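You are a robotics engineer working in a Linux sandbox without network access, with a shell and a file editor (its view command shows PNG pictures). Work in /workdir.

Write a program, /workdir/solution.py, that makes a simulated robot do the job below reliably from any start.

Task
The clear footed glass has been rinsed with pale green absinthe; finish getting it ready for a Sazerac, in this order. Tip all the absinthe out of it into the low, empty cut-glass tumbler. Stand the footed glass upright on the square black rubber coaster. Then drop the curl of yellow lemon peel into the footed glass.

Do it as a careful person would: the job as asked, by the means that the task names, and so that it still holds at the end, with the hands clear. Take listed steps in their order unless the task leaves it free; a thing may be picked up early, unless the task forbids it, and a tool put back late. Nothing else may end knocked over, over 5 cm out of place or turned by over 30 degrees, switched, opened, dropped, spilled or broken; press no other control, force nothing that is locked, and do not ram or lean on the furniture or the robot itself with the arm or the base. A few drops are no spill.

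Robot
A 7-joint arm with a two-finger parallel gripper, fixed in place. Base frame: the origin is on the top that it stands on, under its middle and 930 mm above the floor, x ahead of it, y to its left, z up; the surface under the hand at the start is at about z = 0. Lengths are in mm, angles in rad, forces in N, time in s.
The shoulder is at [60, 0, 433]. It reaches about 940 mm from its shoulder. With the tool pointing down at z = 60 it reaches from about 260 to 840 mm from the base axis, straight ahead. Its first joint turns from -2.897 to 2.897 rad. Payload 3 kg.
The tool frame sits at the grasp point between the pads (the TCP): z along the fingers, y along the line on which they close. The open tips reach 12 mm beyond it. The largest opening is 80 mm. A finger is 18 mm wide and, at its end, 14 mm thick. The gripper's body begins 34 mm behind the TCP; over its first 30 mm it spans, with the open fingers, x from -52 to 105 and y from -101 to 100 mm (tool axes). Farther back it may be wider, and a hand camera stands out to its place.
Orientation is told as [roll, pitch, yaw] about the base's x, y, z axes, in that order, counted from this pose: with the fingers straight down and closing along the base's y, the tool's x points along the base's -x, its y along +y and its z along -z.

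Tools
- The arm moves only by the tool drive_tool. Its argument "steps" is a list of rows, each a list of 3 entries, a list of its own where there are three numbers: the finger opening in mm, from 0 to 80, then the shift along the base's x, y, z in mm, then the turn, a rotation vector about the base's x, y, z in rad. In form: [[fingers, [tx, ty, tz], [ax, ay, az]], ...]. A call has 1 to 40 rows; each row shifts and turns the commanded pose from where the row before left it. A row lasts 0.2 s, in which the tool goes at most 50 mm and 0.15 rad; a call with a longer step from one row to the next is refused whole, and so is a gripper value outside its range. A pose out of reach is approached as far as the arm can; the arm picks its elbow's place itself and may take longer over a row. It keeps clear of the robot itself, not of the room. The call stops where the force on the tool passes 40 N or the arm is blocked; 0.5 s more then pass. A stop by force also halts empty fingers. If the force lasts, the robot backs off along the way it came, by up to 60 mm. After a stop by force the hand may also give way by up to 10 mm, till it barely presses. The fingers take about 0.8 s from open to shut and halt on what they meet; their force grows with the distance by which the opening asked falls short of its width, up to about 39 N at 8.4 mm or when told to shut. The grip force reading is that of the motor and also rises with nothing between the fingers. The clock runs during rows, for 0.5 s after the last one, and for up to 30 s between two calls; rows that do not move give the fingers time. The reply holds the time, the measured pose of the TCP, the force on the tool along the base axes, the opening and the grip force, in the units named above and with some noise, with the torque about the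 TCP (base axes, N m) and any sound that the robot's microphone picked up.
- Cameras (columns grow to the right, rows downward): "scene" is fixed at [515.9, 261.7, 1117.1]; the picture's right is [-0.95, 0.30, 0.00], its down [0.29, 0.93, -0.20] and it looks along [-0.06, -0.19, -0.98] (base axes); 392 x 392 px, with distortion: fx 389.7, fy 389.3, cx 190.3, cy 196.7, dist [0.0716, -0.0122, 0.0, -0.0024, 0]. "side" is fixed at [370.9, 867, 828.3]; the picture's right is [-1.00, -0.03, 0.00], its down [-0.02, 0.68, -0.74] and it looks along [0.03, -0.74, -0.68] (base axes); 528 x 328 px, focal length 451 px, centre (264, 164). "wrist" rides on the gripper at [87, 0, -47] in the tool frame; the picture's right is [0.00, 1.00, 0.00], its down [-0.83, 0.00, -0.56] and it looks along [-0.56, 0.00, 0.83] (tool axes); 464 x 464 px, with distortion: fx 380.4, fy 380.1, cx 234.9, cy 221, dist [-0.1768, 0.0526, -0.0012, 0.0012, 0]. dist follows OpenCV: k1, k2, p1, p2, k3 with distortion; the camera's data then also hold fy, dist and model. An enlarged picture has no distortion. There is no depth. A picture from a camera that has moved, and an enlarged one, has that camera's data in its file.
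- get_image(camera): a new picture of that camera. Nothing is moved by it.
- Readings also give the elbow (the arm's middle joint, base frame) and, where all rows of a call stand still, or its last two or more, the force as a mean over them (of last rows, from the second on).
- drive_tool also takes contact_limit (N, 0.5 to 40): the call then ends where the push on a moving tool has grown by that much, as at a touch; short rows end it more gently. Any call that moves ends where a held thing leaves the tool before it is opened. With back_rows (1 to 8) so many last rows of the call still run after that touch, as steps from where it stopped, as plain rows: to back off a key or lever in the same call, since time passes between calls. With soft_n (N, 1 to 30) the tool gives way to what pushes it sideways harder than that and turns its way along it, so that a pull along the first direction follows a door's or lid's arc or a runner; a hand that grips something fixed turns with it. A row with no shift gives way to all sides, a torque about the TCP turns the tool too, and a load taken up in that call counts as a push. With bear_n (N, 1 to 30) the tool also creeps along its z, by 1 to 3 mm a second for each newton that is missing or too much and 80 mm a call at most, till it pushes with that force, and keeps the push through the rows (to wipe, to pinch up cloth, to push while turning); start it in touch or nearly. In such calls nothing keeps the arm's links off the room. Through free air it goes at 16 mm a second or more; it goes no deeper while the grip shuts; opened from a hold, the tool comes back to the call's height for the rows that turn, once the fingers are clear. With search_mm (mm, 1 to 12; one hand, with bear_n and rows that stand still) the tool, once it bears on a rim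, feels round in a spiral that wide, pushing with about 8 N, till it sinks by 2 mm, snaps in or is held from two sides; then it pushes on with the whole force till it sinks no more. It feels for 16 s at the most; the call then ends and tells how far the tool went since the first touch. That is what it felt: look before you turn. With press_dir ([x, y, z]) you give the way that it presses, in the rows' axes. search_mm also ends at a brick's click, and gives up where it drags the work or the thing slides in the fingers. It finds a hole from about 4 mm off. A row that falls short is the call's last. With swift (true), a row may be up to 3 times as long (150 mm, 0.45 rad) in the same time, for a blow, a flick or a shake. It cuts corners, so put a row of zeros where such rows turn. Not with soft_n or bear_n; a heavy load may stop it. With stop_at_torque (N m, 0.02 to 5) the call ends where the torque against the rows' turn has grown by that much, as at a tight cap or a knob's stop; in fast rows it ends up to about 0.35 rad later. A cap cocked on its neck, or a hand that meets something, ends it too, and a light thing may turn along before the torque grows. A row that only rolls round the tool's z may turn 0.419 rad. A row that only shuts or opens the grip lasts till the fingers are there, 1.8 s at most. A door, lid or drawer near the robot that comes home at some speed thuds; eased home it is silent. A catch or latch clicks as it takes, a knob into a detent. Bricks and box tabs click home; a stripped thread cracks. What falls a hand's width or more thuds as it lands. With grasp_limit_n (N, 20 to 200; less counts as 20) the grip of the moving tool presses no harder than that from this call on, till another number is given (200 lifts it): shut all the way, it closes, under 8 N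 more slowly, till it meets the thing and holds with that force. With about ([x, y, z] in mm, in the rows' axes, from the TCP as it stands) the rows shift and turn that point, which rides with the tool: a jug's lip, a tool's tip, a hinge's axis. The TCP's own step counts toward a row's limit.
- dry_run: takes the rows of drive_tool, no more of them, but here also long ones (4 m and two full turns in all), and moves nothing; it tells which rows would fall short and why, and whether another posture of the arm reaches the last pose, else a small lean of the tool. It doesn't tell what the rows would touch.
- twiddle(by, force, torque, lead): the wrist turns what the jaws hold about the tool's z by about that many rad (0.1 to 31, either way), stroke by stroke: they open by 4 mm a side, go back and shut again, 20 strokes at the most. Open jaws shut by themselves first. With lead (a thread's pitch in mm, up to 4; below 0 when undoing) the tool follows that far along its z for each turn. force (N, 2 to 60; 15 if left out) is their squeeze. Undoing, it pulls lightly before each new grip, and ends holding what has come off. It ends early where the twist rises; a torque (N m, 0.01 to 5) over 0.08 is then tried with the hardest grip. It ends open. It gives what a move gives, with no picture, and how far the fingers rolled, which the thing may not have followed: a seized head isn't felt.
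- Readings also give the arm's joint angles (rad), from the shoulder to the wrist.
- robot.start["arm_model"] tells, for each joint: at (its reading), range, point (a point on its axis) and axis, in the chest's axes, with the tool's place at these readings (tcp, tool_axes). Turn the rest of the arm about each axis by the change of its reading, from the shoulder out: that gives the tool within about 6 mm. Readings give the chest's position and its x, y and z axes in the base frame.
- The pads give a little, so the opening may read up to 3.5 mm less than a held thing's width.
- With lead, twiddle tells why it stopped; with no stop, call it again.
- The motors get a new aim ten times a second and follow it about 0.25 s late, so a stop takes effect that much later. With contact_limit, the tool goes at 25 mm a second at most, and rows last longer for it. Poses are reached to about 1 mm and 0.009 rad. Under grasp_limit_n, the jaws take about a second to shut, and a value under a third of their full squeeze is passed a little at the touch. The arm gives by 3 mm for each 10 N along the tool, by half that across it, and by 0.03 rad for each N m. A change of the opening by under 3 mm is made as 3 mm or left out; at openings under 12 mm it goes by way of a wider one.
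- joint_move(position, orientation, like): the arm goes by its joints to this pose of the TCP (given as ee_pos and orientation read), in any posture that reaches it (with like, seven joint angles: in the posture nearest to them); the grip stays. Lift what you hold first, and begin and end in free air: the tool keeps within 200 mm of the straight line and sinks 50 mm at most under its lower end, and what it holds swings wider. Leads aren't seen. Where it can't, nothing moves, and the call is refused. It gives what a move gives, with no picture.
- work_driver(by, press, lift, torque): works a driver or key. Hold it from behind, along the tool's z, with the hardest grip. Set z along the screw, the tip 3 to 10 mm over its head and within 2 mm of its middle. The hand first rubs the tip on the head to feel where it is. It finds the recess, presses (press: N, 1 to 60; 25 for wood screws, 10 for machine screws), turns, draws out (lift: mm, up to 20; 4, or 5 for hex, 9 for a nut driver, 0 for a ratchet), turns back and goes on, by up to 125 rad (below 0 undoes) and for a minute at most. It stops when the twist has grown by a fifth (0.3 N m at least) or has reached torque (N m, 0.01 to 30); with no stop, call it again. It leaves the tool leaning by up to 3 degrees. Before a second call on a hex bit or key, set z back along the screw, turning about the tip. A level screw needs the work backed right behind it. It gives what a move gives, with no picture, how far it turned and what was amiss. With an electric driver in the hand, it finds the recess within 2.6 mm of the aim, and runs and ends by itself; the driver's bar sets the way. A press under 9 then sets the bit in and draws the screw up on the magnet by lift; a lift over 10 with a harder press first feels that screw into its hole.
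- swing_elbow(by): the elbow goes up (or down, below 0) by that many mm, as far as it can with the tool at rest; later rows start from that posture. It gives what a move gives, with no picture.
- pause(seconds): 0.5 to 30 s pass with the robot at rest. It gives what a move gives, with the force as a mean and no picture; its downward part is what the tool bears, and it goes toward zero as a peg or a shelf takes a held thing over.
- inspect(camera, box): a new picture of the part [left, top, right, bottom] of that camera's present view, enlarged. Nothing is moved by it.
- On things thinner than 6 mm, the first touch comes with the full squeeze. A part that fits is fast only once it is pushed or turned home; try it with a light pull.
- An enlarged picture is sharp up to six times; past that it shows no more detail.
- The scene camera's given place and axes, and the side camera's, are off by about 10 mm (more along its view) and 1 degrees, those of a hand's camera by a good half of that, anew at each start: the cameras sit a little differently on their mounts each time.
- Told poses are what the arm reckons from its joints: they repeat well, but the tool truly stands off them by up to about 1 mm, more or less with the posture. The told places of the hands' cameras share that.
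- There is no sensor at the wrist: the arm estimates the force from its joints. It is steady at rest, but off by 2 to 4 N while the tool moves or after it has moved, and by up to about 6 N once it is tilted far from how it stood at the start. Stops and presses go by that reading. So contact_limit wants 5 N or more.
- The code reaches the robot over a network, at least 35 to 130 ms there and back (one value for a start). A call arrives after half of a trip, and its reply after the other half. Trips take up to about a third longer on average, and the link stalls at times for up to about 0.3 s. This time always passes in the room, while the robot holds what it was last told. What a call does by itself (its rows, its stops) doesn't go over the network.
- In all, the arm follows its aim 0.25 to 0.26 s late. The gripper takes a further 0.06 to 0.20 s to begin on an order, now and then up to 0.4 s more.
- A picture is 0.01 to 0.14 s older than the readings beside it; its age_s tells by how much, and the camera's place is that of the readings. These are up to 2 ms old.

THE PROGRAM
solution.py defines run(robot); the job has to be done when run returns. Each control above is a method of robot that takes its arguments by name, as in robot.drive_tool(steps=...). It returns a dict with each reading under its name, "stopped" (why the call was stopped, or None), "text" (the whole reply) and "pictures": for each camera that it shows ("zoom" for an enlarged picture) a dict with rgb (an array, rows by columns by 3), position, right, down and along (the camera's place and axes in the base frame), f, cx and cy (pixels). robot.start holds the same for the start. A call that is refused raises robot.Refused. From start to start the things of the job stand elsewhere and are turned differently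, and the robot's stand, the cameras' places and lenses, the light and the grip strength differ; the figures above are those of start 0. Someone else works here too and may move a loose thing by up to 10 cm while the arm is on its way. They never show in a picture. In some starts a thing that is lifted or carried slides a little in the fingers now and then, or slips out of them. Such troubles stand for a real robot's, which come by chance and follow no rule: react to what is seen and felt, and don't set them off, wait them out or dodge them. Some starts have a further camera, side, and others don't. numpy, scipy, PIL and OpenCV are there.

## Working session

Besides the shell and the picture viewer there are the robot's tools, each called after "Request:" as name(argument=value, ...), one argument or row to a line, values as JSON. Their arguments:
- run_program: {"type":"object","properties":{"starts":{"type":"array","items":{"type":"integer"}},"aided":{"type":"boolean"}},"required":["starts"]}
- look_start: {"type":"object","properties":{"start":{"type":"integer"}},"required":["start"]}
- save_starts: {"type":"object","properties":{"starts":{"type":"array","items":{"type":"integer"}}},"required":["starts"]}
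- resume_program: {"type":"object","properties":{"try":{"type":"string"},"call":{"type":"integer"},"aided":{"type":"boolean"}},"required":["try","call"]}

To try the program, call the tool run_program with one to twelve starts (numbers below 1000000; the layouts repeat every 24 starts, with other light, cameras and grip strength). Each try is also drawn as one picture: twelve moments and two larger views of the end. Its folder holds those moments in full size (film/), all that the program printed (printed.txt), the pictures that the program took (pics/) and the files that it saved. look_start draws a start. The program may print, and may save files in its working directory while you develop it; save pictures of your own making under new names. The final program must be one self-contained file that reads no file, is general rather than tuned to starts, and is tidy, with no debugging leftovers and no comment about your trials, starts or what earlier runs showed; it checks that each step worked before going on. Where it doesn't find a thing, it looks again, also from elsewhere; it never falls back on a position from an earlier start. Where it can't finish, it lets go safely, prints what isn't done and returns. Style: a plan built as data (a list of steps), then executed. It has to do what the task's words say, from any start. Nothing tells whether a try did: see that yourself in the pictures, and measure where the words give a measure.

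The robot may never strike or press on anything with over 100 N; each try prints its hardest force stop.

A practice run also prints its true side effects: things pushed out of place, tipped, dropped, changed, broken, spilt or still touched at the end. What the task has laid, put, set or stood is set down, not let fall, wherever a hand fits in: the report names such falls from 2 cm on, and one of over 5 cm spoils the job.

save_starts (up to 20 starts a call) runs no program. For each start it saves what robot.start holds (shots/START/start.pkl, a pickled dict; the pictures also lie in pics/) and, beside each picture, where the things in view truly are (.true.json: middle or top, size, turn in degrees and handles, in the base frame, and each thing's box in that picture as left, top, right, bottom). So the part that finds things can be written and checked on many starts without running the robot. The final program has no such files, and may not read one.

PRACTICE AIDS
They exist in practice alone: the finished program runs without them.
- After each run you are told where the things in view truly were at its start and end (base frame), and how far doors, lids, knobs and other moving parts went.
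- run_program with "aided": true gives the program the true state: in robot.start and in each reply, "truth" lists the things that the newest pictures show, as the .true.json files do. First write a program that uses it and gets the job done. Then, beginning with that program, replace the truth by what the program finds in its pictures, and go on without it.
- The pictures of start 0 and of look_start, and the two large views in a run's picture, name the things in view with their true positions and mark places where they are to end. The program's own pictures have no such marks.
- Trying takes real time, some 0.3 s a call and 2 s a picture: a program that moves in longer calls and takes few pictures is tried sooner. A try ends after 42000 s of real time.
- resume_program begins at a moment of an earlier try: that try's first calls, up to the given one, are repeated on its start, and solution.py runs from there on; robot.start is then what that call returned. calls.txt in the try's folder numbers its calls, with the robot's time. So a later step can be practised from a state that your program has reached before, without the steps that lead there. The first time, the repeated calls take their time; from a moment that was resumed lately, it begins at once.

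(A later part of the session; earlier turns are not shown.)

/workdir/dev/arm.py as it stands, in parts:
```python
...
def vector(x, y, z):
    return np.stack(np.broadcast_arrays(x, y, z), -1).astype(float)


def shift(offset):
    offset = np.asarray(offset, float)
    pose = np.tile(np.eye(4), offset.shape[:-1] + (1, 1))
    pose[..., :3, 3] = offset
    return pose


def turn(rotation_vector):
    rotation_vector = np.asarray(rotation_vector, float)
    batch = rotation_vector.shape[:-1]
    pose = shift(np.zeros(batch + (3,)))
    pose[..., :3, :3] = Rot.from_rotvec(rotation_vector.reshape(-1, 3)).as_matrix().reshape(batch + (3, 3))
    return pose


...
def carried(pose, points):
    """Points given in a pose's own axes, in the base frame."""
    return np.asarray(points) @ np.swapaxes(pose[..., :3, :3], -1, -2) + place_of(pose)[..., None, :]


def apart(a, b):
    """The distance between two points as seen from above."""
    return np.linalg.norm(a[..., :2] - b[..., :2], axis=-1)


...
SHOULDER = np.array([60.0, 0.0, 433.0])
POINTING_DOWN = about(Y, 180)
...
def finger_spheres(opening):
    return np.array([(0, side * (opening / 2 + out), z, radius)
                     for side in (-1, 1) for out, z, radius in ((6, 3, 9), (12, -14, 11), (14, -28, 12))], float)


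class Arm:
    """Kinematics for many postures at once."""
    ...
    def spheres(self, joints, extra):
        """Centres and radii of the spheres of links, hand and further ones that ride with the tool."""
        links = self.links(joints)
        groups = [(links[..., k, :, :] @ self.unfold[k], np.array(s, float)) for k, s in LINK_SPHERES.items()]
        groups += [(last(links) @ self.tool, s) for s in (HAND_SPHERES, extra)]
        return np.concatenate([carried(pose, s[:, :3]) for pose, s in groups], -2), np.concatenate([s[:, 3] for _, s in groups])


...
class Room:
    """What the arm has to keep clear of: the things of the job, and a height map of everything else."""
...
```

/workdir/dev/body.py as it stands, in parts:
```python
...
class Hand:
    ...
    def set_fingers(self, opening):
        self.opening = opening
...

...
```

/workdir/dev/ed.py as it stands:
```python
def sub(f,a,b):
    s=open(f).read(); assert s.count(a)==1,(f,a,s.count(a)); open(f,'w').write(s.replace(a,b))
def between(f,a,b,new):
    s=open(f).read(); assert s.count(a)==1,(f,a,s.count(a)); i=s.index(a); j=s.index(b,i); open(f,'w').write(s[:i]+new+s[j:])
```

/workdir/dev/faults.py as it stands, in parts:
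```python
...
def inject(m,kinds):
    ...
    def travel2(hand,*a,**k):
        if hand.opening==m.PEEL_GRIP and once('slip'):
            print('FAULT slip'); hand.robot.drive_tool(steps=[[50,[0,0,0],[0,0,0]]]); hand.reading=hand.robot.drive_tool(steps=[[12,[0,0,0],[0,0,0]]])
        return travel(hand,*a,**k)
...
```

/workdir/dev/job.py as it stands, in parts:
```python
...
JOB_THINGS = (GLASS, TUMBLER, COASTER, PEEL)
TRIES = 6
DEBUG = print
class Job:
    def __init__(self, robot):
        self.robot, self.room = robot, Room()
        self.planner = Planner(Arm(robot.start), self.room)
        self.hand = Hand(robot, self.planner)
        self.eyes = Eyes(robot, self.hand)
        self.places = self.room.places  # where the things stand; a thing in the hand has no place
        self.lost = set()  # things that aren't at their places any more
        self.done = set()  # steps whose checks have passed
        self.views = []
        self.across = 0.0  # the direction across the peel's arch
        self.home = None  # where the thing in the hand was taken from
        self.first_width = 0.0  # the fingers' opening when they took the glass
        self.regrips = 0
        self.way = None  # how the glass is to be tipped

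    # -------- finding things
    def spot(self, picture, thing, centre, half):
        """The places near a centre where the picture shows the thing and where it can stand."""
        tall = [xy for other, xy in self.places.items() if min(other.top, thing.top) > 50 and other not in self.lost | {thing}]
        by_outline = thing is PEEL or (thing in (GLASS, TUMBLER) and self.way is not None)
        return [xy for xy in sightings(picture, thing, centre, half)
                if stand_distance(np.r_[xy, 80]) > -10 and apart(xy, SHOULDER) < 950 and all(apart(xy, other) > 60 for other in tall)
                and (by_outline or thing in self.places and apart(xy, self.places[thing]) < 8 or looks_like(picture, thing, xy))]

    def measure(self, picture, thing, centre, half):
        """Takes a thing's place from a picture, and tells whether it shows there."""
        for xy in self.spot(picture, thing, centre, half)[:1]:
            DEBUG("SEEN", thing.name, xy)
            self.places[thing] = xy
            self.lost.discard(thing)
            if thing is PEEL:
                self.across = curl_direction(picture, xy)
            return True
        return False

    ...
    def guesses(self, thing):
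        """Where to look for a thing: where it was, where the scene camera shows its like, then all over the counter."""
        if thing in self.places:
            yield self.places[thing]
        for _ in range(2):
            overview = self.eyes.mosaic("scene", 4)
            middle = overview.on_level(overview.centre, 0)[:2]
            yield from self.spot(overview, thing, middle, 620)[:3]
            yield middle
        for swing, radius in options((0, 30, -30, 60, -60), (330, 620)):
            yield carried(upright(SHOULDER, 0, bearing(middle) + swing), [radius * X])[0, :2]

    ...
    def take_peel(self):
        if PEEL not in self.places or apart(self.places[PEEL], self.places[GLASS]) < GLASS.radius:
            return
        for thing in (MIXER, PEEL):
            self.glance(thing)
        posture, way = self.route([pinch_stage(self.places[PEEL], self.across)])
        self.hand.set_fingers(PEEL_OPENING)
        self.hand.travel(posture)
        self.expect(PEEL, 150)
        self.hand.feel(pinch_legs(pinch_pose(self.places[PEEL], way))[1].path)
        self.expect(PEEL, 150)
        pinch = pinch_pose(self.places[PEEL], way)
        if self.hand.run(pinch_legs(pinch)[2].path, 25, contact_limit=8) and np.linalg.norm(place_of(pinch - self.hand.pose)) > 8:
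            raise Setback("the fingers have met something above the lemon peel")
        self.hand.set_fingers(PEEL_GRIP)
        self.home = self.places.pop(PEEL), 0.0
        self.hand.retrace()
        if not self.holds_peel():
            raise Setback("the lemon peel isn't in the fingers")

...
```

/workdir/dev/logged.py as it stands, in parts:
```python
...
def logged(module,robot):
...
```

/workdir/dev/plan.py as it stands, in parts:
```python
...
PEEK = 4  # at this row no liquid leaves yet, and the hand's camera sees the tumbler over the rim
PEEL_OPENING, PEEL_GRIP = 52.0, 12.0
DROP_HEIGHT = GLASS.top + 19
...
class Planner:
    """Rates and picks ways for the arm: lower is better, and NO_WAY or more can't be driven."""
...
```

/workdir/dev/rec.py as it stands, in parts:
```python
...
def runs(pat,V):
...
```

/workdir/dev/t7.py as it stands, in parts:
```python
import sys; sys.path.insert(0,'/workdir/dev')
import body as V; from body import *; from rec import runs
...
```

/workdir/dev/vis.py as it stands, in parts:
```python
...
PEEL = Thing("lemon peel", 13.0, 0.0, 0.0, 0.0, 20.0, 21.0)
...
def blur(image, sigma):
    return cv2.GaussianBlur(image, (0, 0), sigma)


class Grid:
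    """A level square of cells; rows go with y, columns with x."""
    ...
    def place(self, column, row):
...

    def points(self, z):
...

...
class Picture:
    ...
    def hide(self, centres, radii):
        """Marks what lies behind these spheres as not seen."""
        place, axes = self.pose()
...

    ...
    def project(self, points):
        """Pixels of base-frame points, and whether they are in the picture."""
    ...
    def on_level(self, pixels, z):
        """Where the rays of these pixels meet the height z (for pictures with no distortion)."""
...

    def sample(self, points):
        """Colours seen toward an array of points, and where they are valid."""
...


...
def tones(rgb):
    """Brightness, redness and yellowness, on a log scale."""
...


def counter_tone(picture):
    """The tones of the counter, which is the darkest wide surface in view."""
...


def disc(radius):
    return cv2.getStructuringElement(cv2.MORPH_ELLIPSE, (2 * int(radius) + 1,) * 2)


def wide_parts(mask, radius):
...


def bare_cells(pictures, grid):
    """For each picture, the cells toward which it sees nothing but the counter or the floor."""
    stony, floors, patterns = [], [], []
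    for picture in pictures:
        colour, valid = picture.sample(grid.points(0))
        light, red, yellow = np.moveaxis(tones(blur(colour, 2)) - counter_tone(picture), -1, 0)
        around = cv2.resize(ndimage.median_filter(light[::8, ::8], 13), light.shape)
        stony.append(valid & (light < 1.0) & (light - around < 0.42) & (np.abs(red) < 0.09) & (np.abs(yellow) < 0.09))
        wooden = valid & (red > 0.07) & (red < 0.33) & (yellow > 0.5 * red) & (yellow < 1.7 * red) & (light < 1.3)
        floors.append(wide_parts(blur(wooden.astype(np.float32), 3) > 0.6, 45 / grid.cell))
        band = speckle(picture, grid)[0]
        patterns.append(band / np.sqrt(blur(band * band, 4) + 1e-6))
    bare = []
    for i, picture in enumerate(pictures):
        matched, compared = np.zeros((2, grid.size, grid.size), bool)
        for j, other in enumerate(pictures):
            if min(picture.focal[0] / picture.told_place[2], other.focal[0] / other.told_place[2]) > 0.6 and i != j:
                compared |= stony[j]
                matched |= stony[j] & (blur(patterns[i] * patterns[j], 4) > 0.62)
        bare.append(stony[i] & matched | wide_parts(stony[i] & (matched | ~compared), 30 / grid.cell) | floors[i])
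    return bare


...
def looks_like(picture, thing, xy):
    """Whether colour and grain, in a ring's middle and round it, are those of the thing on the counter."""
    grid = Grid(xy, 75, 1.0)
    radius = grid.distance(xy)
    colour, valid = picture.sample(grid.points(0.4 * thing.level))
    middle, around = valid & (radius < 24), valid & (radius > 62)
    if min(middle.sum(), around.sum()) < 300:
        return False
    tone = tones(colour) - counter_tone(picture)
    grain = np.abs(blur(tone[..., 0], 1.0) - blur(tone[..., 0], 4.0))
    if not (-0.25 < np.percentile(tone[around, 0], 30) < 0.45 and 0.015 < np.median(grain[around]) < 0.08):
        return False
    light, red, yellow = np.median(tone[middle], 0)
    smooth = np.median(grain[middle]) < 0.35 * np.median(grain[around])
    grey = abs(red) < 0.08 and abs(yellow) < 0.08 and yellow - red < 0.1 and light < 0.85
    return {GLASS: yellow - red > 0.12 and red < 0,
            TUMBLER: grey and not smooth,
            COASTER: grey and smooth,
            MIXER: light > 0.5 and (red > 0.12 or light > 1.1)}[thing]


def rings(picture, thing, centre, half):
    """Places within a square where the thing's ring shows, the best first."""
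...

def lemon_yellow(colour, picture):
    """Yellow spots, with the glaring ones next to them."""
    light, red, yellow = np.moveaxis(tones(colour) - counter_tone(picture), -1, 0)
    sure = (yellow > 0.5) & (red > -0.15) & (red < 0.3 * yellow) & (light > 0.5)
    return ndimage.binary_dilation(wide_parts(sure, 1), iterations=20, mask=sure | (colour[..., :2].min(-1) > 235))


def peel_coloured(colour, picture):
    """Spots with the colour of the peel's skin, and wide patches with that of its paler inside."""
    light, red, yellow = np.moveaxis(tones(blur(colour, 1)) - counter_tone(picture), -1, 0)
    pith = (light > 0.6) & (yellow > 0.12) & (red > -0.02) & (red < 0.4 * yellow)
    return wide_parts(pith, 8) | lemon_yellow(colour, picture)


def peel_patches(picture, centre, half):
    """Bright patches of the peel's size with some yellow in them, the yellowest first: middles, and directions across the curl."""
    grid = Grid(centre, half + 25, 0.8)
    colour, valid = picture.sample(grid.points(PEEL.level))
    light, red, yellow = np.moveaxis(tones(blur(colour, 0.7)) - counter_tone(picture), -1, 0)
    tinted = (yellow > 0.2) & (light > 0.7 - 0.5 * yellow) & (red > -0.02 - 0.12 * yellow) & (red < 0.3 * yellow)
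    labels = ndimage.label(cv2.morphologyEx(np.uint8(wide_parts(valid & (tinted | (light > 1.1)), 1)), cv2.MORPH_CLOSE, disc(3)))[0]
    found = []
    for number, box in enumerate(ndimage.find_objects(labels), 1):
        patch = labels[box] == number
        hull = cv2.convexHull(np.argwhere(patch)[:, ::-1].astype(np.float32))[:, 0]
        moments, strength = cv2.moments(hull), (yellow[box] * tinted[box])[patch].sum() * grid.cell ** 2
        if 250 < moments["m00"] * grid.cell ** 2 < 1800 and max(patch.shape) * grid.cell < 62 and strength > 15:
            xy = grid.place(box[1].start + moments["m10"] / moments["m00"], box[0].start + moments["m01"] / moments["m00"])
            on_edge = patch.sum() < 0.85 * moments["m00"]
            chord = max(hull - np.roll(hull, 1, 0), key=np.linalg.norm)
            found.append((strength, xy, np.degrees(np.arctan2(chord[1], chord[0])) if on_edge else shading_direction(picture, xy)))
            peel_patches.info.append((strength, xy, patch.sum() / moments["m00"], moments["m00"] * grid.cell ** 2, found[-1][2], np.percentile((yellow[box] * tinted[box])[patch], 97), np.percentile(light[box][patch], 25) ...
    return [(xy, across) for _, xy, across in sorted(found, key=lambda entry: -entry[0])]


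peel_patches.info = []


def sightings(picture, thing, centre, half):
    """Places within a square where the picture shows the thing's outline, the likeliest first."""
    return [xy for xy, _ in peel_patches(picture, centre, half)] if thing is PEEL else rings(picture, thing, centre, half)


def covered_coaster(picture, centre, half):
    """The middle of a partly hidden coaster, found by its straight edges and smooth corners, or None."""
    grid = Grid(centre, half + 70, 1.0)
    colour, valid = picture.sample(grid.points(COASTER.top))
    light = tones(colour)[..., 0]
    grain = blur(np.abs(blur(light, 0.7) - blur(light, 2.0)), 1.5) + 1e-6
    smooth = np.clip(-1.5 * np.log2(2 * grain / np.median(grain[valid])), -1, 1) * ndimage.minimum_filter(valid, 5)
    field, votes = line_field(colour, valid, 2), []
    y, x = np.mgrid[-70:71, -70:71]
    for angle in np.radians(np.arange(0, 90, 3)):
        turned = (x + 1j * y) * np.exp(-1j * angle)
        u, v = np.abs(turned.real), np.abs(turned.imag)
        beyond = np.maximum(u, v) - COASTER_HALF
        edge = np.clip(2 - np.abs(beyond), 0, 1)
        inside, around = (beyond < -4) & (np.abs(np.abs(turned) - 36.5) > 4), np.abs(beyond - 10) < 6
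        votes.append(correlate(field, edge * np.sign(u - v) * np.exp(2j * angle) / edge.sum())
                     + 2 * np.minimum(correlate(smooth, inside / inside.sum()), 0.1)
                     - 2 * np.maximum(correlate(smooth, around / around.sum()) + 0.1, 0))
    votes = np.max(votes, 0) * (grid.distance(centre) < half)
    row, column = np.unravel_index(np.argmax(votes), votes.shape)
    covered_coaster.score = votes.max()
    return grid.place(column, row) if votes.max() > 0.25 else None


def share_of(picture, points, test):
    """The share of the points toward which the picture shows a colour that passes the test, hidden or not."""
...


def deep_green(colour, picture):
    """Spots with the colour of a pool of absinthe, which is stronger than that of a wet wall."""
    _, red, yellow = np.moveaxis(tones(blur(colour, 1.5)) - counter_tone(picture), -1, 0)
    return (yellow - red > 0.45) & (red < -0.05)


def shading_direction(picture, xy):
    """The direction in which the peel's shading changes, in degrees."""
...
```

View /workdir/pics/m.png

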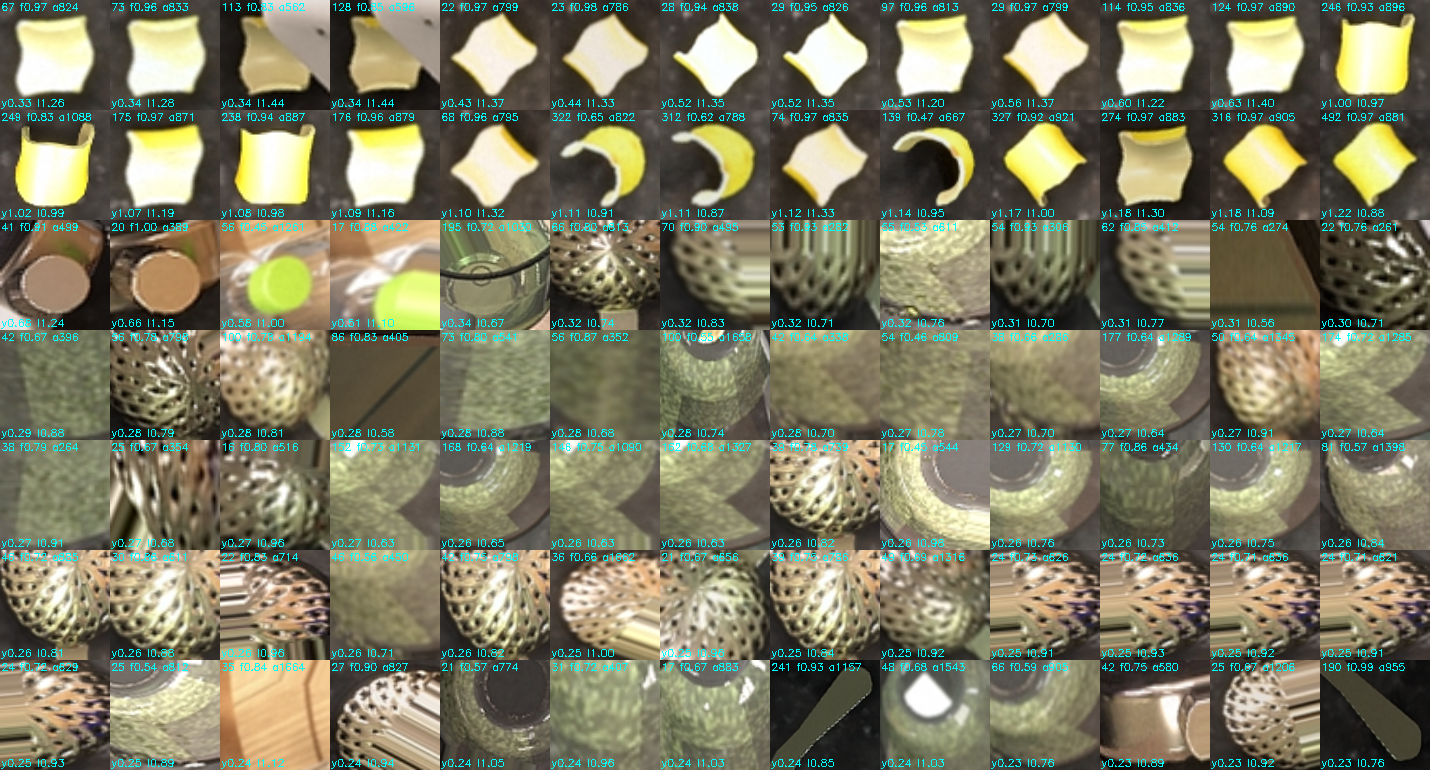

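```bash
cd /workdir; cat > /tmp/e.py <<'E'
import sys; sys.path.insert(0,'/workdir/dev')
from ed import *
V,P,J='dev/vis.py','dev/plan.py','dev/job.py'
between(V,'def peel_patches(','def covered_coaster','''def peel_patches(picture, centre, half):
    """Patches that are like the peel with its skin up, its inside up or on its edge: middles, and directions across the curl."""
    grid = Grid(centre, half + 25, 0.8)
    colour, valid = picture.sample(grid.points(PEEL.level))
    light, red, yellow = relative_tones(blur(colour, 0.7), picture)
    yellow *= (yellow > 0.2) & (light > 0.7 - 0.5 * yellow) & (red > -0.02 - 0.12 * yellow) & (red < 0.3 * yellow)
    bright = wide_parts(valid & ((yellow > 0) | (light > 1.1)), 1)
    labels = ndimage.label(cv2.morphologyEx(bright.astype(np.uint8), cv2.MORPH_CLOSE, disc(3)))[0]
    found = []
    for number, box in enumerate(ndimage.find_objects(labels), 1):
        patch = labels[box] == number
        hull = cv2.convexHull(np.argwhere(patch)[:, ::-1].astype(np.float32))[:, 0]
        moments = cv2.moments(hull)
        area = moments["m00"] * grid.cell ** 2
        if not 250 < area < 1800 or max(patch.shape) * grid.cell > 62:
            continue
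        filled, tint = patch.sum() / moments["m00"], np.percentile(yellow[box][patch], 97)
        if tint > 0.8 or tint > 0.2 and filled > 0.93 and area > 600 and np.percentile(light[box][patch], 25) > 1.05:
            xy = grid.place(box[1].start + moments["m10"] / moments["m00"], box[0].start + moments["m01"] / moments["m00"])
            dx, dy = max(hull - np.roll(hull, 1, 0), key=np.linalg.norm)
            found.append((tint, xy, np.degrees(np.arctan2(dy, dx)) if filled < 0.8 else shading_direction(picture, xy)))
    return [(xy, across) for _, xy, across in sorted(found, key=lambda entry: -entry[0])]


def sightings(picture, thing, centre, half):
    """Places within a square where the picture shows the thing's outline, and how it is turned; the likeliest first."""
    return peel_patches(picture, centre, half) if thing is PEEL else [(xy, 0.0) for xy in rings(picture, thing, centre, half)]


''')
sub(V,'''def disc(radius):''','''def relative_tones(colour, picture):
    """Brightness, redness and yellowness of colours from a picture, over those of the counter."""
    return np.moveaxis(tones(colour) - counter_tone(picture), -1, 0)


def disc(radius):''')
s=open(V).read()
s=s.replace("np.moveaxis(tones(blur(colour, 2)) - counter_tone(picture), -1, 0)","relative_tones(blur(colour, 2), picture)").replace("np.moveaxis(tones(blur(colour, 1.5)) - counter_tone(picture), -1, 0)","relative_tones(blur(colour, 1.5), picture)")
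open(V,'w').write(s)
between(V,'def lemon_yellow(','def peel_patches','''def peel_coloured(colour, picture):
    """Spots with the colour of the peel's skin, glaring ones next to them, and wide patches like its paler inside."""
    light, red, yellow = relative_tones(blur(colour, 1), picture)
    skin = (yellow > 0.5) & (red > -0.15) & (red < 0.3 * yellow) & (light > 0.5)
    pith = (yellow > 0.12) & (red > -0.02) & (red < 0.4 * yellow) & (light > 0.6)
    glare = colour[..., :2].min(-1) > 235
    return wide_parts(pith, 8) | ndimage.binary_dilation(wide_parts(skin, 1), iterations=20, mask=skin | glare)


''')
sub(J,'''"""The places near a centre where the picture shows the thing and where it can stand."""''','''"""The sightings of a thing near a centre that have its looks and are where it can stand."""''')
sub(J,"return [xy for xy in sightings(picture, thing, centre, half)","return [(xy, turned) for xy, turned in sightings(picture, thing, centre, half)")
between(J,"        for xy in self.spot(picture, thing, centre, half)[:1]:","        return False\n\n    def close_up",'''        for xy, turned in self.spot(picture, thing, centre, half)[:1]:
            DEBUG("SEEN", thing.name, xy, turned)
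            self.places[thing], self.turned[thing] = xy, turned
            self.lost.discard(thing)
            return True
''')
sub(J,"        self.across = 0.0  # the direction across the peel's arch\n","")
sub(J,"        self.lost = set()  # things","        self.turned = {}\n        self.lost = set()  # things")
sub(J,"yield from self.spot(overview, thing, middle, 620)[:3]","yield from (xy for xy, _ in self.spot(overview, thing, middle, 620)[:3])")
s=open(J).read().replace("self.across","self.turned[PEEL]"); open(J,'w').write(s)
sub(J,"        self.hand.set_fingers(PEEL_GRIP)\n","        self.hand.set_fingers(next(self.pinches))\n")
sub(J,"        self.regrips = 0\n","        self.regrips = 0\n        self.pinches = itertools.cycle(PEEL_GRIPS)\n")
sub(P,"PEEL_OPENING, PEEL_GRIP = 52.0, 12.0","PEEL_OPENING = 52.0\nPEEL_GRIPS = (12.0, 8.0, 5.0)  # a pinch that didn't hold is followed by a closer one")
sub(J,"TRIES = 6","TRIES = 8")
sub('dev/faults.py',"hand.opening==m.PEEL_GRIP and","hand.opening==12 and")
E
python3 /tmp/e.py
cat > dev/t8.py <<'E'
import sys; sys.path.insert(0,'/workdir/dev')
import body as V; from body import *; from rec import runs
for s,D in runs(sys.argv[1],V):
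    out=[]; fp=[]; pl=Planner(Arm(D['calls'][0]),Room()); k=0; g=[]
    for c in D['calls']:
        if c['pic'] is None or 'P' not in c['T']: continue
        P=np.array(c['T']['P']['centre']); p=c['pic']; w=c['who']
        tool=shift(c['ee_pos'])@turn(Rot.from_euler('xyz',c['orientation']).as_rotvec())@POINTING_DOWN
        if 'holds_peel' in w:
            y,z=np.meshgrid(np.arange(-10, 10, 0.2), np.arange(-22, 14, 0.2)); g.append(('held' if P[2]>60 else 'NONE')+'%.2f'%share_of(p,carried(tool,vector(8,y,z)),peel_coloured))
        if c['name']!='inspect': continue
        if ('check_garnish' in w or 'check_standing' in w): g.append(('garn' if P[2]>35 else 'EMPTY')+'%.3f'%share_of(p,Grid(c['T']['G']['centre'],26,0.5).points(58),peel_coloured))
        k+=1
        if k>130: break
        p.hide(*pl.arm.spheres(np.array(c['joint angles']),finger_spheres(c['grip_width'])))
        n=p.rgb.shape[0]; corners=p.on_level(np.array([[0,0],[n,n],[0,n],[n,0]]),13)[:,:2]; mid=p.on_level(np.array([n/2,n/2]),13)[:2]
        if apart(mid,SHOULDER)>1300: continue
        F=peel_patches(p,mid,min(np.abs(corners-mid).max(),250))
        px,ins=p.project(P[None]+[[0,0,0],[22,22,0],[-22,22,0],[22,-22,0],[-22,-22,0]]); vis=ins.all() and P[2]<20 and p.sample(P[None,None]+np.zeros((2,2,3)))[1].all() and apart(P,mid)<230
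        hit=[i for i in F if apart(i[0],P)<20]
        if vis: out.append(f"{c['cam'][0]}"+(f"{c['i']}MISS" if not hit else '%.0f@%.0f'%(apart(hit[0][0],P),hit[0][1]%180)))
        fp+=[f"FP {c['cam'][0]}{c['i']}:{i[0].round()}" for i in F if apart(i[0],P)>=20 and (P[2]<20 or apart(i[0],P)>45)]
    print(s,*out[:24],*fp[:12],*g)
E
python3 dev/t8.py '01[3456]_*'
```

```text
2 s2@46 w3@49 w4@44 s1@46 w2@52 w2@55 EMPTY0.000 held0.31 held0.36 garn0.326 garn0.305
8 s0@2 w1@176 w1@178 s0@3 w2@6 w3@9 EMPTY0.000 held0.32 held0.45 garn0.313 garn0.352
9 s1@98 w2@96 w3@94 s1@95 w1@94 w2@94 EMPTY0.000 held0.40 held0.36 garn0.278 garn0.316
10 s1@96 w2@95 s1@95 w1@96 w1@87 EMPTY0.000 held0.39 held0.38 garn0.281 garn0.279
11 w1@96 w1@95 w1@90 EMPTY0.000 held0.50 held0.50 garn0.013 garn0.119 garn0.013
12 s1@136 w1@140 s1@137 w1@137 w1@145 EMPTY0.000 held0.33 held0.34 garn0.087 garn0.157
13 s4@6 w3@6 s4@7 w1@8 w1@12 EMPTY0.000 held0.42 held0.47 garn0.072 garn0.057
14 s0@140 w1@140 w1@139 w1@144 EMPTY0.000 held0.47 held0.46 garn0.170 garn0.090
15 s3@96 w3@92 w1@96 w3@25 s3@99 w1@93 w1@95 EMPTY0.000 held0.47 held0.51 garn0.302 garn0.294
16 s2@91 w2@94 w5@90 w2@94 s2@90 w3@93 w1@93 EMPTY0.000 held0.33 held0.40 garn0.068 garn0.159
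17 s2@92 w2@95 s2@93 w2@94 w1@97 FP s5:[758. -80.] EMPTY0.000 held0.34 held0.34 garn0.020 garn0.000
18 s1@141 w1@147
18 s2@141 w1@146 w2@137 w2@137 w1@144 w2@148 FP w147:[-16. 519.] EMPTY0.000 EMPTY0.000 EMPTY0.000 held0.28 held0.27 garn0.254 garn0.309
19 w1@144 w3@138 s3@141 w3@139 w2@145 EMPTY0.000 held0.62 held0.56 garn0.300 garn0.238
20 w2@93 s1@92 w2@94 w1@93 EMPTY0.000 held0.38 held0.37 garn0.169 garn0.226
21 w0@144 s3@137 w1@140 w1@144 EMPTY0.000 held0.50 held0.49 garn0.208 garn0.199
21 w1@144 s3@137 w1@141 w1@144 EMPTY0.000 held0.50 held0.48 garn0.170 garn0.153
22 s2@135 w1@142 w50MISS w3@127 s2@138 w0@141 w2@139 EMPTY0.000 held0.23 held0.31 garn0.205 garn0.000
23 s2@1 w1@3 w3@180 s2@2 w2@4 w1@7 EMPTY0.000 held0.17 held0.23 garn0.000 garn0.069 garn0.000
23 s2@1 w2@3 w2@179 s2@2 w2@4 w1@7 EMPTY0.000 held0.23 held0.31 garn0.000 garn0.038 garn0.000
24 w1@137 w3@133 s3@133 w1@137 w2@145 EMPTY0.000 held0.50 held0.41 garn0.000 garn0.109 garn0.001
35 s1@96 w1@97 w1@95 w2@96 w1@94 w1@90 w1@101 w2@96 s1@99 w1@93 w1@101 s1@96 w1@103 w1@97 w1@99 s1@95 w1@102 EMPTY0.000 EMPTY0.000 EMPTY0.000 held0.47 NONE0.00 NONE0.00
38 s1@139 w1@141 w5@140 w2@135 w1@140 w1@137 w0@57 s2@47 w0@28 w0@51 w1@48 s2@45 w0@43 EMPTY0.000 held0.42 NONE0.02 NONE0.02
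40 s1@97 w1@97 w3@107 w1@96 w4@88 s1@98 w2@100 w2@97 w2@99 s1@98 w1@96 s1@97 w1@97 w1@88 w3@44 w3@46 s1@48 w1@39 w1@34 EMPTY0.000 EMPTY0.000 EMPTY0.000 held0.15 NONE0.00 NONE0.00 held0.17 held0.18 garn0.036 garn0.080
43 s0@142 w1@143 w3@139 w1@142 w2@142 w1@136 w1@145 w3@77 s6@41 w2@74 s3@73 w2@73 w2@74 w2@75 w3@52 w1@50 s3@50 w3@50 w3@49 w3@88 w2@88 w3@90 EMPTY0.000 held0.83 NONE0.00 NONE0.00 NONE0.00 NONE0.00 NONE0.00 NONE0.00
```

```bash
cd /workdir; cat > /tmp/e.py <<'E'
import sys; sys.path.insert(0,'/workdir/dev')
from ed import *
V,P,J='dev/vis.py','dev/plan.py','dev/job.py'
sub(V,'''    pith = (yellow > 0.12) & (red > -0.02) & (red < 0.4 * yellow) & (light > 0.6)
    glare = colour[..., :2].min(-1) > 235
''','''    glare = colour[..., :2].min(-1) > 235
    pith = (yellow > 0.1) & (glare | (red > -0.02 - 0.03 * (light > 1.1))) & (red < 0.4 * yellow) & (light > 0.6)
''')
E
python3 /tmp/e.py; python3 dev/t8.py '01[3456]_*' | sed -E 's/ [sw][0-9]+@[0-9]+//g'
cat > solution.py <<'E'
import sys; sys.path.insert(0,'/workdir/dev')
import job, logged, faults
faults.inject(job,{'slip':1})
def run(robot): logged.logged(job,robot)
E
```

```text
2 EMPTY0.000 held0.36 held0.46 garn0.326 garn0.305
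8 EMPTY0.021 held0.34 held0.53 garn0.336 garn0.366
9 EMPTY0.000 held0.43 held0.36 garn0.284 garn0.329
10 EMPTY0.000 held0.43 held0.39 garn0.281 garn0.284
11 EMPTY0.033 held0.52 held0.51 garn0.013 garn0.128 garn0.013
12 EMPTY0.000 held0.34 held0.35 garn0.097 garn0.179
13 EMPTY0.000 held0.44 held0.54 garn0.133 garn0.057
14 EMPTY0.000 held0.48 held0.49 garn0.203 garn0.230
15 EMPTY0.000 held0.47 held0.53 garn0.325 garn0.309
16 EMPTY0.000 held0.33 held0.41 garn0.085 garn0.159
17 FP s5:[758. -80.] EMPTY0.000 held0.34 held0.34 garn0.196 garn0.142
18
18 FP w147:[-16. 519.] EMPTY0.012 EMPTY0.000 EMPTY0.000 held0.32 held0.28 garn0.255 garn0.316
19 EMPTY0.019 held0.62 held0.61 garn0.313 garn0.311
20 EMPTY0.000 held0.39 held0.37 garn0.196 garn0.242
21 EMPTY0.000 held0.51 held0.49 garn0.239 garn0.268
21 EMPTY0.000 held0.51 held0.48 garn0.198 garn0.275
22 w50MISS EMPTY0.000 held0.31 held0.34 garn0.269 garn0.146
23 EMPTY0.000 held0.22 held0.29 garn0.000 garn0.069 garn0.000
23 EMPTY0.000 held0.35 held0.42 garn0.000 garn0.038 garn0.000
24 EMPTY0.000 held0.51 held0.44 garn0.000 garn0.122 garn0.001
35 EMPTY0.000 EMPTY0.008 EMPTY0.000 held0.48 NONE0.00 NONE0.00
38 EMPTY0.000 held0.43 NONE0.02 NONE0.02
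40 EMPTY0.000 EMPTY0.053 EMPTY0.000 held0.15 NONE0.00 NONE0.00 held0.21 held0.23 garn0.036 garn0.106
43 EMPTY0.000 held0.83 NONE0.00 NONE0.00 NONE0.00 NONE0.00 NONE0.00 NONE0.00
```

Request:
run_program(
  starts=[35,38,43,44,45,46],
  aided=true,
)

```text
start 35: the program ran to its end; ended at 211 s after 138 calls; force stops 0; side effects: none; picture: runs/017_start35/film.png
truly, at the start (base frame, mm): footed glass middle [306.0, -359.0, 58.0], turned 85.0 degrees; cut-glass tumbler middle [652.0, -352.0, 42.0], turned 118.0 degrees; rubber coaster middle [339.0, -144.0, 2.0], turned -78.0 degrees; lemon peel middle [191.0, 22.0, 13.0]; ice cube middle [538.0, 0.0, 105.0], turned -7.0 degrees; ice cube middle [530.0, -20.0, 91.0], turned -110.0 degrees; ice cube middle [558.0, -7.0, 90.0], turned -18.0 degrees; soda bottle cap middle [194.0, 371.0, 270.0], turned -45.0 degrees; mixing glass middle [538.0, 1.0, 75.0], turned -45.0 degrees
truly, at the end (base frame, mm): footed glass middle [338.0, -146.0, 62.0], turned 124.0 degrees; cut-glass tumbler middle [652.0, -352.0, 42.0], turned 118.0 degrees; rubber coaster middle [339.0, -144.0, 2.0], turned -78.0 degrees; lemon peel middle [342.0, -137.0, 59.0]; ice cube middle [530.0, -20.0, 91.0], turned -110.0 degrees; ice cube middle [538.0, 0.0, 105.0], turned -7.0 degrees; ice cube middle [558.0, -7.0, 90.0], turned -18.0 degrees; mixing glass middle [538.0, 1.0, 75.0], turned -45.0 degrees
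truly, parts that move: gift box lid turns from 0 (shut) to 170 (open) degrees: -0 at the start, -0 to -0 on the way, -0 at the end
 'drop the lemon peel into the footed glass': the lemon peel has slipped out of the fingers.

start 38: the program ran to its end; ended at 224 s after 138 calls; force stops 0; side effects: none; picture: runs/017_start38/film.png
truly, at the start (base frame, mm): footed glass middle [419.0, 10.0, 58.0], turned -66.0 degrees; cut-glass tumbler middle [603.0, 30.0, 42.0], turned -138.0 degrees; rubber coaster middle [383.0, 384.0, 2.0], turned -99.0 degrees; lemon peel middle [169.0, 200.0, 13.0]
truly, at the end (base frame, mm): footed glass middle [379.0, 383.0, 62.0], turned -30.0 degrees; cut-glass tumbler middle [603.0, 30.0, 42.0], turned -138.0 degrees; rubber coaster middle [383.0, 384.0, 2.0], turned -98.0 degrees; lemon peel middle [369.0, 394.0, 56.0]; ice cube middle [388.0, 488.0, 105.0], turned 38.0 degrees; ice cube middle [396.0, 469.0, 91.0], turned -65.0 degrees; ice cube middle [406.0, 498.0, 90.0], turned 27.0 degrees; mixing glass middle [387.0, 489.0, 75.0], turned 0.0 degrees
 'drop the lemon peel into the footed glass': the lemon peel has slipped out of the fingers.

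start 43: the program ran to its end; ended at 552 s after 642 calls; force stops 0; side effects: none; picture: runs/017_start43/film.png
truly, at the start (base frame, mm): footed glass middle [378.0, 175.0, 58.0], turned 9.0 degrees; cut-glass tumbler middle [531.0, 90.0, 42.0], turned -92.0 degrees; rubber coaster middle [273.0, 344.0, 2.0], turned 117.0 degrees; lemon peel middle [169.0, 200.0, 13.0]; soda bottle cap middle [-117.0, 492.0, 270.0], turned 0.0 degrees; ice cube middle [388.0, 473.0, 105.0], turned 38.0 degrees; ice cube middle [396.0, 454.0, 91.0], turned -65.0 degrees; ice cube middle [406.0, 483.0, 90.0], turned 27.0 degrees; mixing glass middle [387.0, 474.0, 75.0], turned 0.0 degrees; soda water bottle middle [-117.0, 492.0, 140.0], turned 0.0 degrees; small white dish middle [35.0, 581.0, 10.0], turned 0.0 degrees; absinthe atomiser middle [-44.0, 560.0, 53.0], turned 0.0 degrees
truly, at the end (base frame, mm): footed glass middle [272.0, 347.0, 62.0], turned 40.0 degrees; cut-glass tumbler middle [531.0, 90.0, 42.0], turned -91.0 degrees; rubber coaster middle [273.0, 344.0, 2.0], turned 117.0 degrees; lemon peel middle [271.0, 340.0, 54.0]
truly, parts that move: top left bar cupboard drawer slides from 0 (shut) to 455 (open) mm: 0 at the start, 0 to 0 on the way, 0 at the end; second left bar cupboard drawer slides from 0 (shut) to 455 (open) mm: 0 at the start, 0 to 0 on the way, 0 at the end; atomiser button slides from 0 (shut) to 4 (open) mm: -0 at the start, -0 to -0 on the way, -0 at the end; gift box lid turns from 0 (shut) to 170 (open) degrees: -0 at the start, -0 to -0 on the way, -0 at the end
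 'drop the lemon peel into the footed glass': the lemon peel has been moved.
 'drop the lemon peel into the footed glass': the lemon peel has slipped out of the fingers.
 'drop the lemon peel into the footed glass': the lemon peel isn't in the footed glass.
 'drop the lemon peel into the footed glass': the lemon peel can't be found.
 'drop the lemon peel into the footed glass': the lemon peel isn't in the footed glass.
 'drop the lemon peel into the footed glass': the lemon peel can't be found.
 'drop the lemon peel into the footed glass': the lemon peel isn't in the footed glass.
 'drop the lemon peel into the footed glass': the lemon peel can't be found.
Not done: drop the lemon peel into the footed glass

start 44: the program ran to its end; ended at 224 s after 141 calls; force stops 0; side effects: none; picture: runs/017_start44/film.png
truly, at the start (base frame, mm): footed glass middle [200.0, -327.0, 58.0], turned 48.0 degrees; cut-glass tumbler middle [366.0, -334.0, 42.0], turned -71.0 degrees; rubber coaster middle [521.0, -208.0, 2.0], turned 59.0 degrees; lemon peel middle [226.0, 57.0, 13.0]
truly, at the end (base frame, mm): footed glass middle [518.0, -207.0, 62.0], turned 63.0 degrees; cut-glass tumbler middle [366.0, -334.0, 42.0], turned -71.0 degrees; rubber coaster middle [521.0, -208.0, 2.0], turned 59.0 degrees; lemon peel middle [510.0, -204.0, 53.0]; ice cube middle [429.0, -49.0, 105.0], turned -7.0 degrees; ice cube middle [421.0, -69.0, 91.0], turned -110.0 degrees; ice cube middle [449.0, -55.0, 90.0], turned -18.0 degrees; mixing glass middle [429.0, -48.0, 75.0], turned -45.0 degrees; julep strainer middle [759.0, -81.0, 11.0], turned -49.0 degrees; bar spoon middle [710.0, -48.0, 8.0], turned -140.0 degrees
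truly, parts that move: atomiser button slides from 0 (shut) to 4 (open) mm: -0 at the start, -0 to -0 on the way, -0 at the end; top left bar cupboard drawer slides from 0 (shut) to 455 (open) mm: 0 at the start, 0 to 0 on the way, 0 at the end; gift box lid turns from 0 (shut) to 170 (open) degrees: -0 at the start, -0 to -0 on the way, -0 at the end
 'drop the lemon peel into the footed glass': the lemon peel has slipped out of the fingers.

start 45: the program ran to its end; ended at 263 s after 157 calls; force stops 0; side effects: none; picture: runs/017_start45/film.png
truly, at the start (base frame, mm): footed glass middle [422.0, 103.0, 58.0], turned 31.0 degrees; cut-glass tumbler middle [782.0, 177.0, 42.0], turned 80.0 degrees; rubber coaster middle [590.0, 116.0, 2.0], turned -109.0 degrees; lemon peel middle [169.0, 200.0, 13.0]
truly, at the end (base frame, mm): footed glass middle [595.0, 111.0, 62.0], turned 64.0 degrees; cut-glass tumbler middle [782.0, 177.0, 42.0], turned 80.0 degrees; rubber coaster middle [590.0, 116.0, 2.0], turned -109.0 degrees; lemon peel middle [597.0, 106.0, 54.0]; ice cube middle [483.0, 411.0, 91.0], turned -65.0 degrees; ice cube middle [475.0, 430.0, 105.0], turned 38.0 degrees; ice cube middle [493.0, 440.0, 90.0], turned 27.0 degrees; mixing glass middle [474.0, 431.0, 75.0], turned 0.0 degrees
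truly, parts that move: gift box lid turns from 0 (shut) to 170 (open) degrees: -0 at the start, -0 to -0 on the way, -0 at the end
 'tip the absinthe into the tumbler': the footed glass has slid in the fingers.
 'drop the lemon peel into the footed glass': the lemon peel has slipped out of the fingers.

start 46: the program ran to its end; ended at 305 s after 211 calls; force stops 0; side effects: none; picture: runs/017_start46/film.png
truly, at the start (base frame, mm): footed glass middle [398.0, -46.0, 58.0], turned -21.0 degrees; cut-glass tumbler middle [593.0, 224.0, 42.0], turned 2.0 degrees; rubber coaster middle [325.0, 107.0, 2.0], turned 123.0 degrees; lemon peel middle [219.0, 200.0, 13.0]
truly, at the end (base frame, mm): footed glass middle [326.0, 106.0, 62.0], turned 17.0 degrees; cut-glass tumbler middle [593.0, 224.0, 42.0], turned 2.0 degrees; rubber coaster middle [325.0, 107.0, 2.0], turned 123.0 degrees; lemon peel middle [264.0, 262.0, 8.0]; ice cube middle [438.0, 297.0, 105.0], turned 38.0 degrees; ice cube middle [446.0, 278.0, 91.0], turned -65.0 degrees; mixing glass middle [437.0, 298.0, 75.0], turned 0.0 degrees; ice cube middle [456.0, 307.0, 90.0], turned 27.0 degrees; small white dish middle [85.0, 405.0, 10.0], turned 0.0 degrees; atomiser cap middle [6.0, 384.0, 111.0], turned 0.0 degrees; atomiser button middle [6.0, 384.0, 113.0], slid to -0.0 (shut 0.0, open 4.0); absinthe atomiser middle [6.0, 384.0, 53.0], turned 0.0 degrees; soda water bottle middle [-67.0, 316.0, 140.0], turned 0.0 degrees; soda bottle cap middle [-67.0, 316.0, 270.0], turned 0.0 degrees; top left bar cupboard drawer middle [200.0, 121.0, -153.0], slid to 0.0 (shut 0.0, open 455.0)
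truly, parts that move: atomiser button slides from 0 (shut) to 4 (open) mm: -0 at the start, -0 to -0 on the way, -0 at the end; top left bar cupboard drawer slides from 0 (shut) to 455 (open) mm: 0 at the start, 0 to 0 on the way, 0 at the end; gift box lid turns from 0 (shut) to 170 (open) degrees: -0 at the start, -0 to -0 on the way, -0 at the end; second left bar cupboard drawer slides from 0 (shut) to 455 (open) mm: 0 at the start, 0 to 0 on the way, 0 at the end
 'drop the lemon peel into the footed glass': the lemon peel has slipped out of the fingers.
 'drop the lemon peel into the footed glass': the lemon peel isn't where it was.
 'drop the lemon peel into the footed glass': the lemon peel isn't where it was.
 'drop the lemon peel into the footed glass': the lemon peel isn't where it was.
 'drop the lemon peel into the footed glass': the lemon peel isn't where it was.
 'drop the lemon peel into the footed glass': the lemon peel isn't where it was.
 'drop the lemon peel into the footed glass': the lemon peel isn't where it was.
 'drop the lemon peel into the footed glass': the lemon peel isn't where it was.
Not done: drop the lemon peel into the footed glass
```

```bash
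cd /workdir; ls; ls dev; ls runs | tail -20; wc -l dev/*.py; cat solution.py
```

```text
dev
pics
runs
shots
solution.py
start0
summ.py
__pycache__
arm.py
body.py
collect1.py
data.py
dev_solution.py
ed.py
exp_peel.py
faults.py
grips.py
hx.py
job.py
kin.py
logged.py
mont.py
old1
plan.py
rec.py
rel.py
rim.py
room.py
sc.sh
show.py
sq.py
t1.py
t2.py
t3.py
t4.py
t5.py
t6.py
t7.py
t8.py
t_map.py
t_rim.py
t_rim2.py
tplan.py
vis.py
014_start18
014_start19
014_start20
014_start21
014_start22
014_start23
014_start24
015_start18
015_start21
015_start23
016_start35
016_start38
016_start40
016_start43
017_start35
017_start38
017_start43
017_start44
017_start45
017_start46
   229 dev/arm.py
   179 dev/body.py
    30 dev/collect1.py
    15 dev/data.py
     3 dev/dev_solution.py
     4 dev/ed.py
    20 dev/exp_peel.py
    27 dev/faults.py
    17 dev/grips.py
    45 dev/hx.py
   398 dev/job.py
    45 dev/kin.py
    36 dev/logged.py
    12 dev/mont.py
   274 dev/plan.py
    16 dev/rec.py
    10 dev/rel.py
    11 dev/rim.py
    22 dev/room.py
    11 dev/show.py
    41 dev/sq.py
    13 dev/t1.py
    20 dev/t2.py
    17 dev/t3.py
    17 dev/t4.py
    15 dev/t5.py
     8 dev/t6.py
    14 dev/t7.py
    23 dev/t8.py
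    16 dev/t_map.py
    36 dev/t_rim.py
    14 dev/t_rim2.py
    26 dev/tplan.py
   385 dev/vis.py
  2049 total
import sys; sys.path.insert(0,'/workdir/dev')
import job, logged, faults
faults.inject(job,{'slip':1})
def run(robot): logged.logged(job,robot)
```

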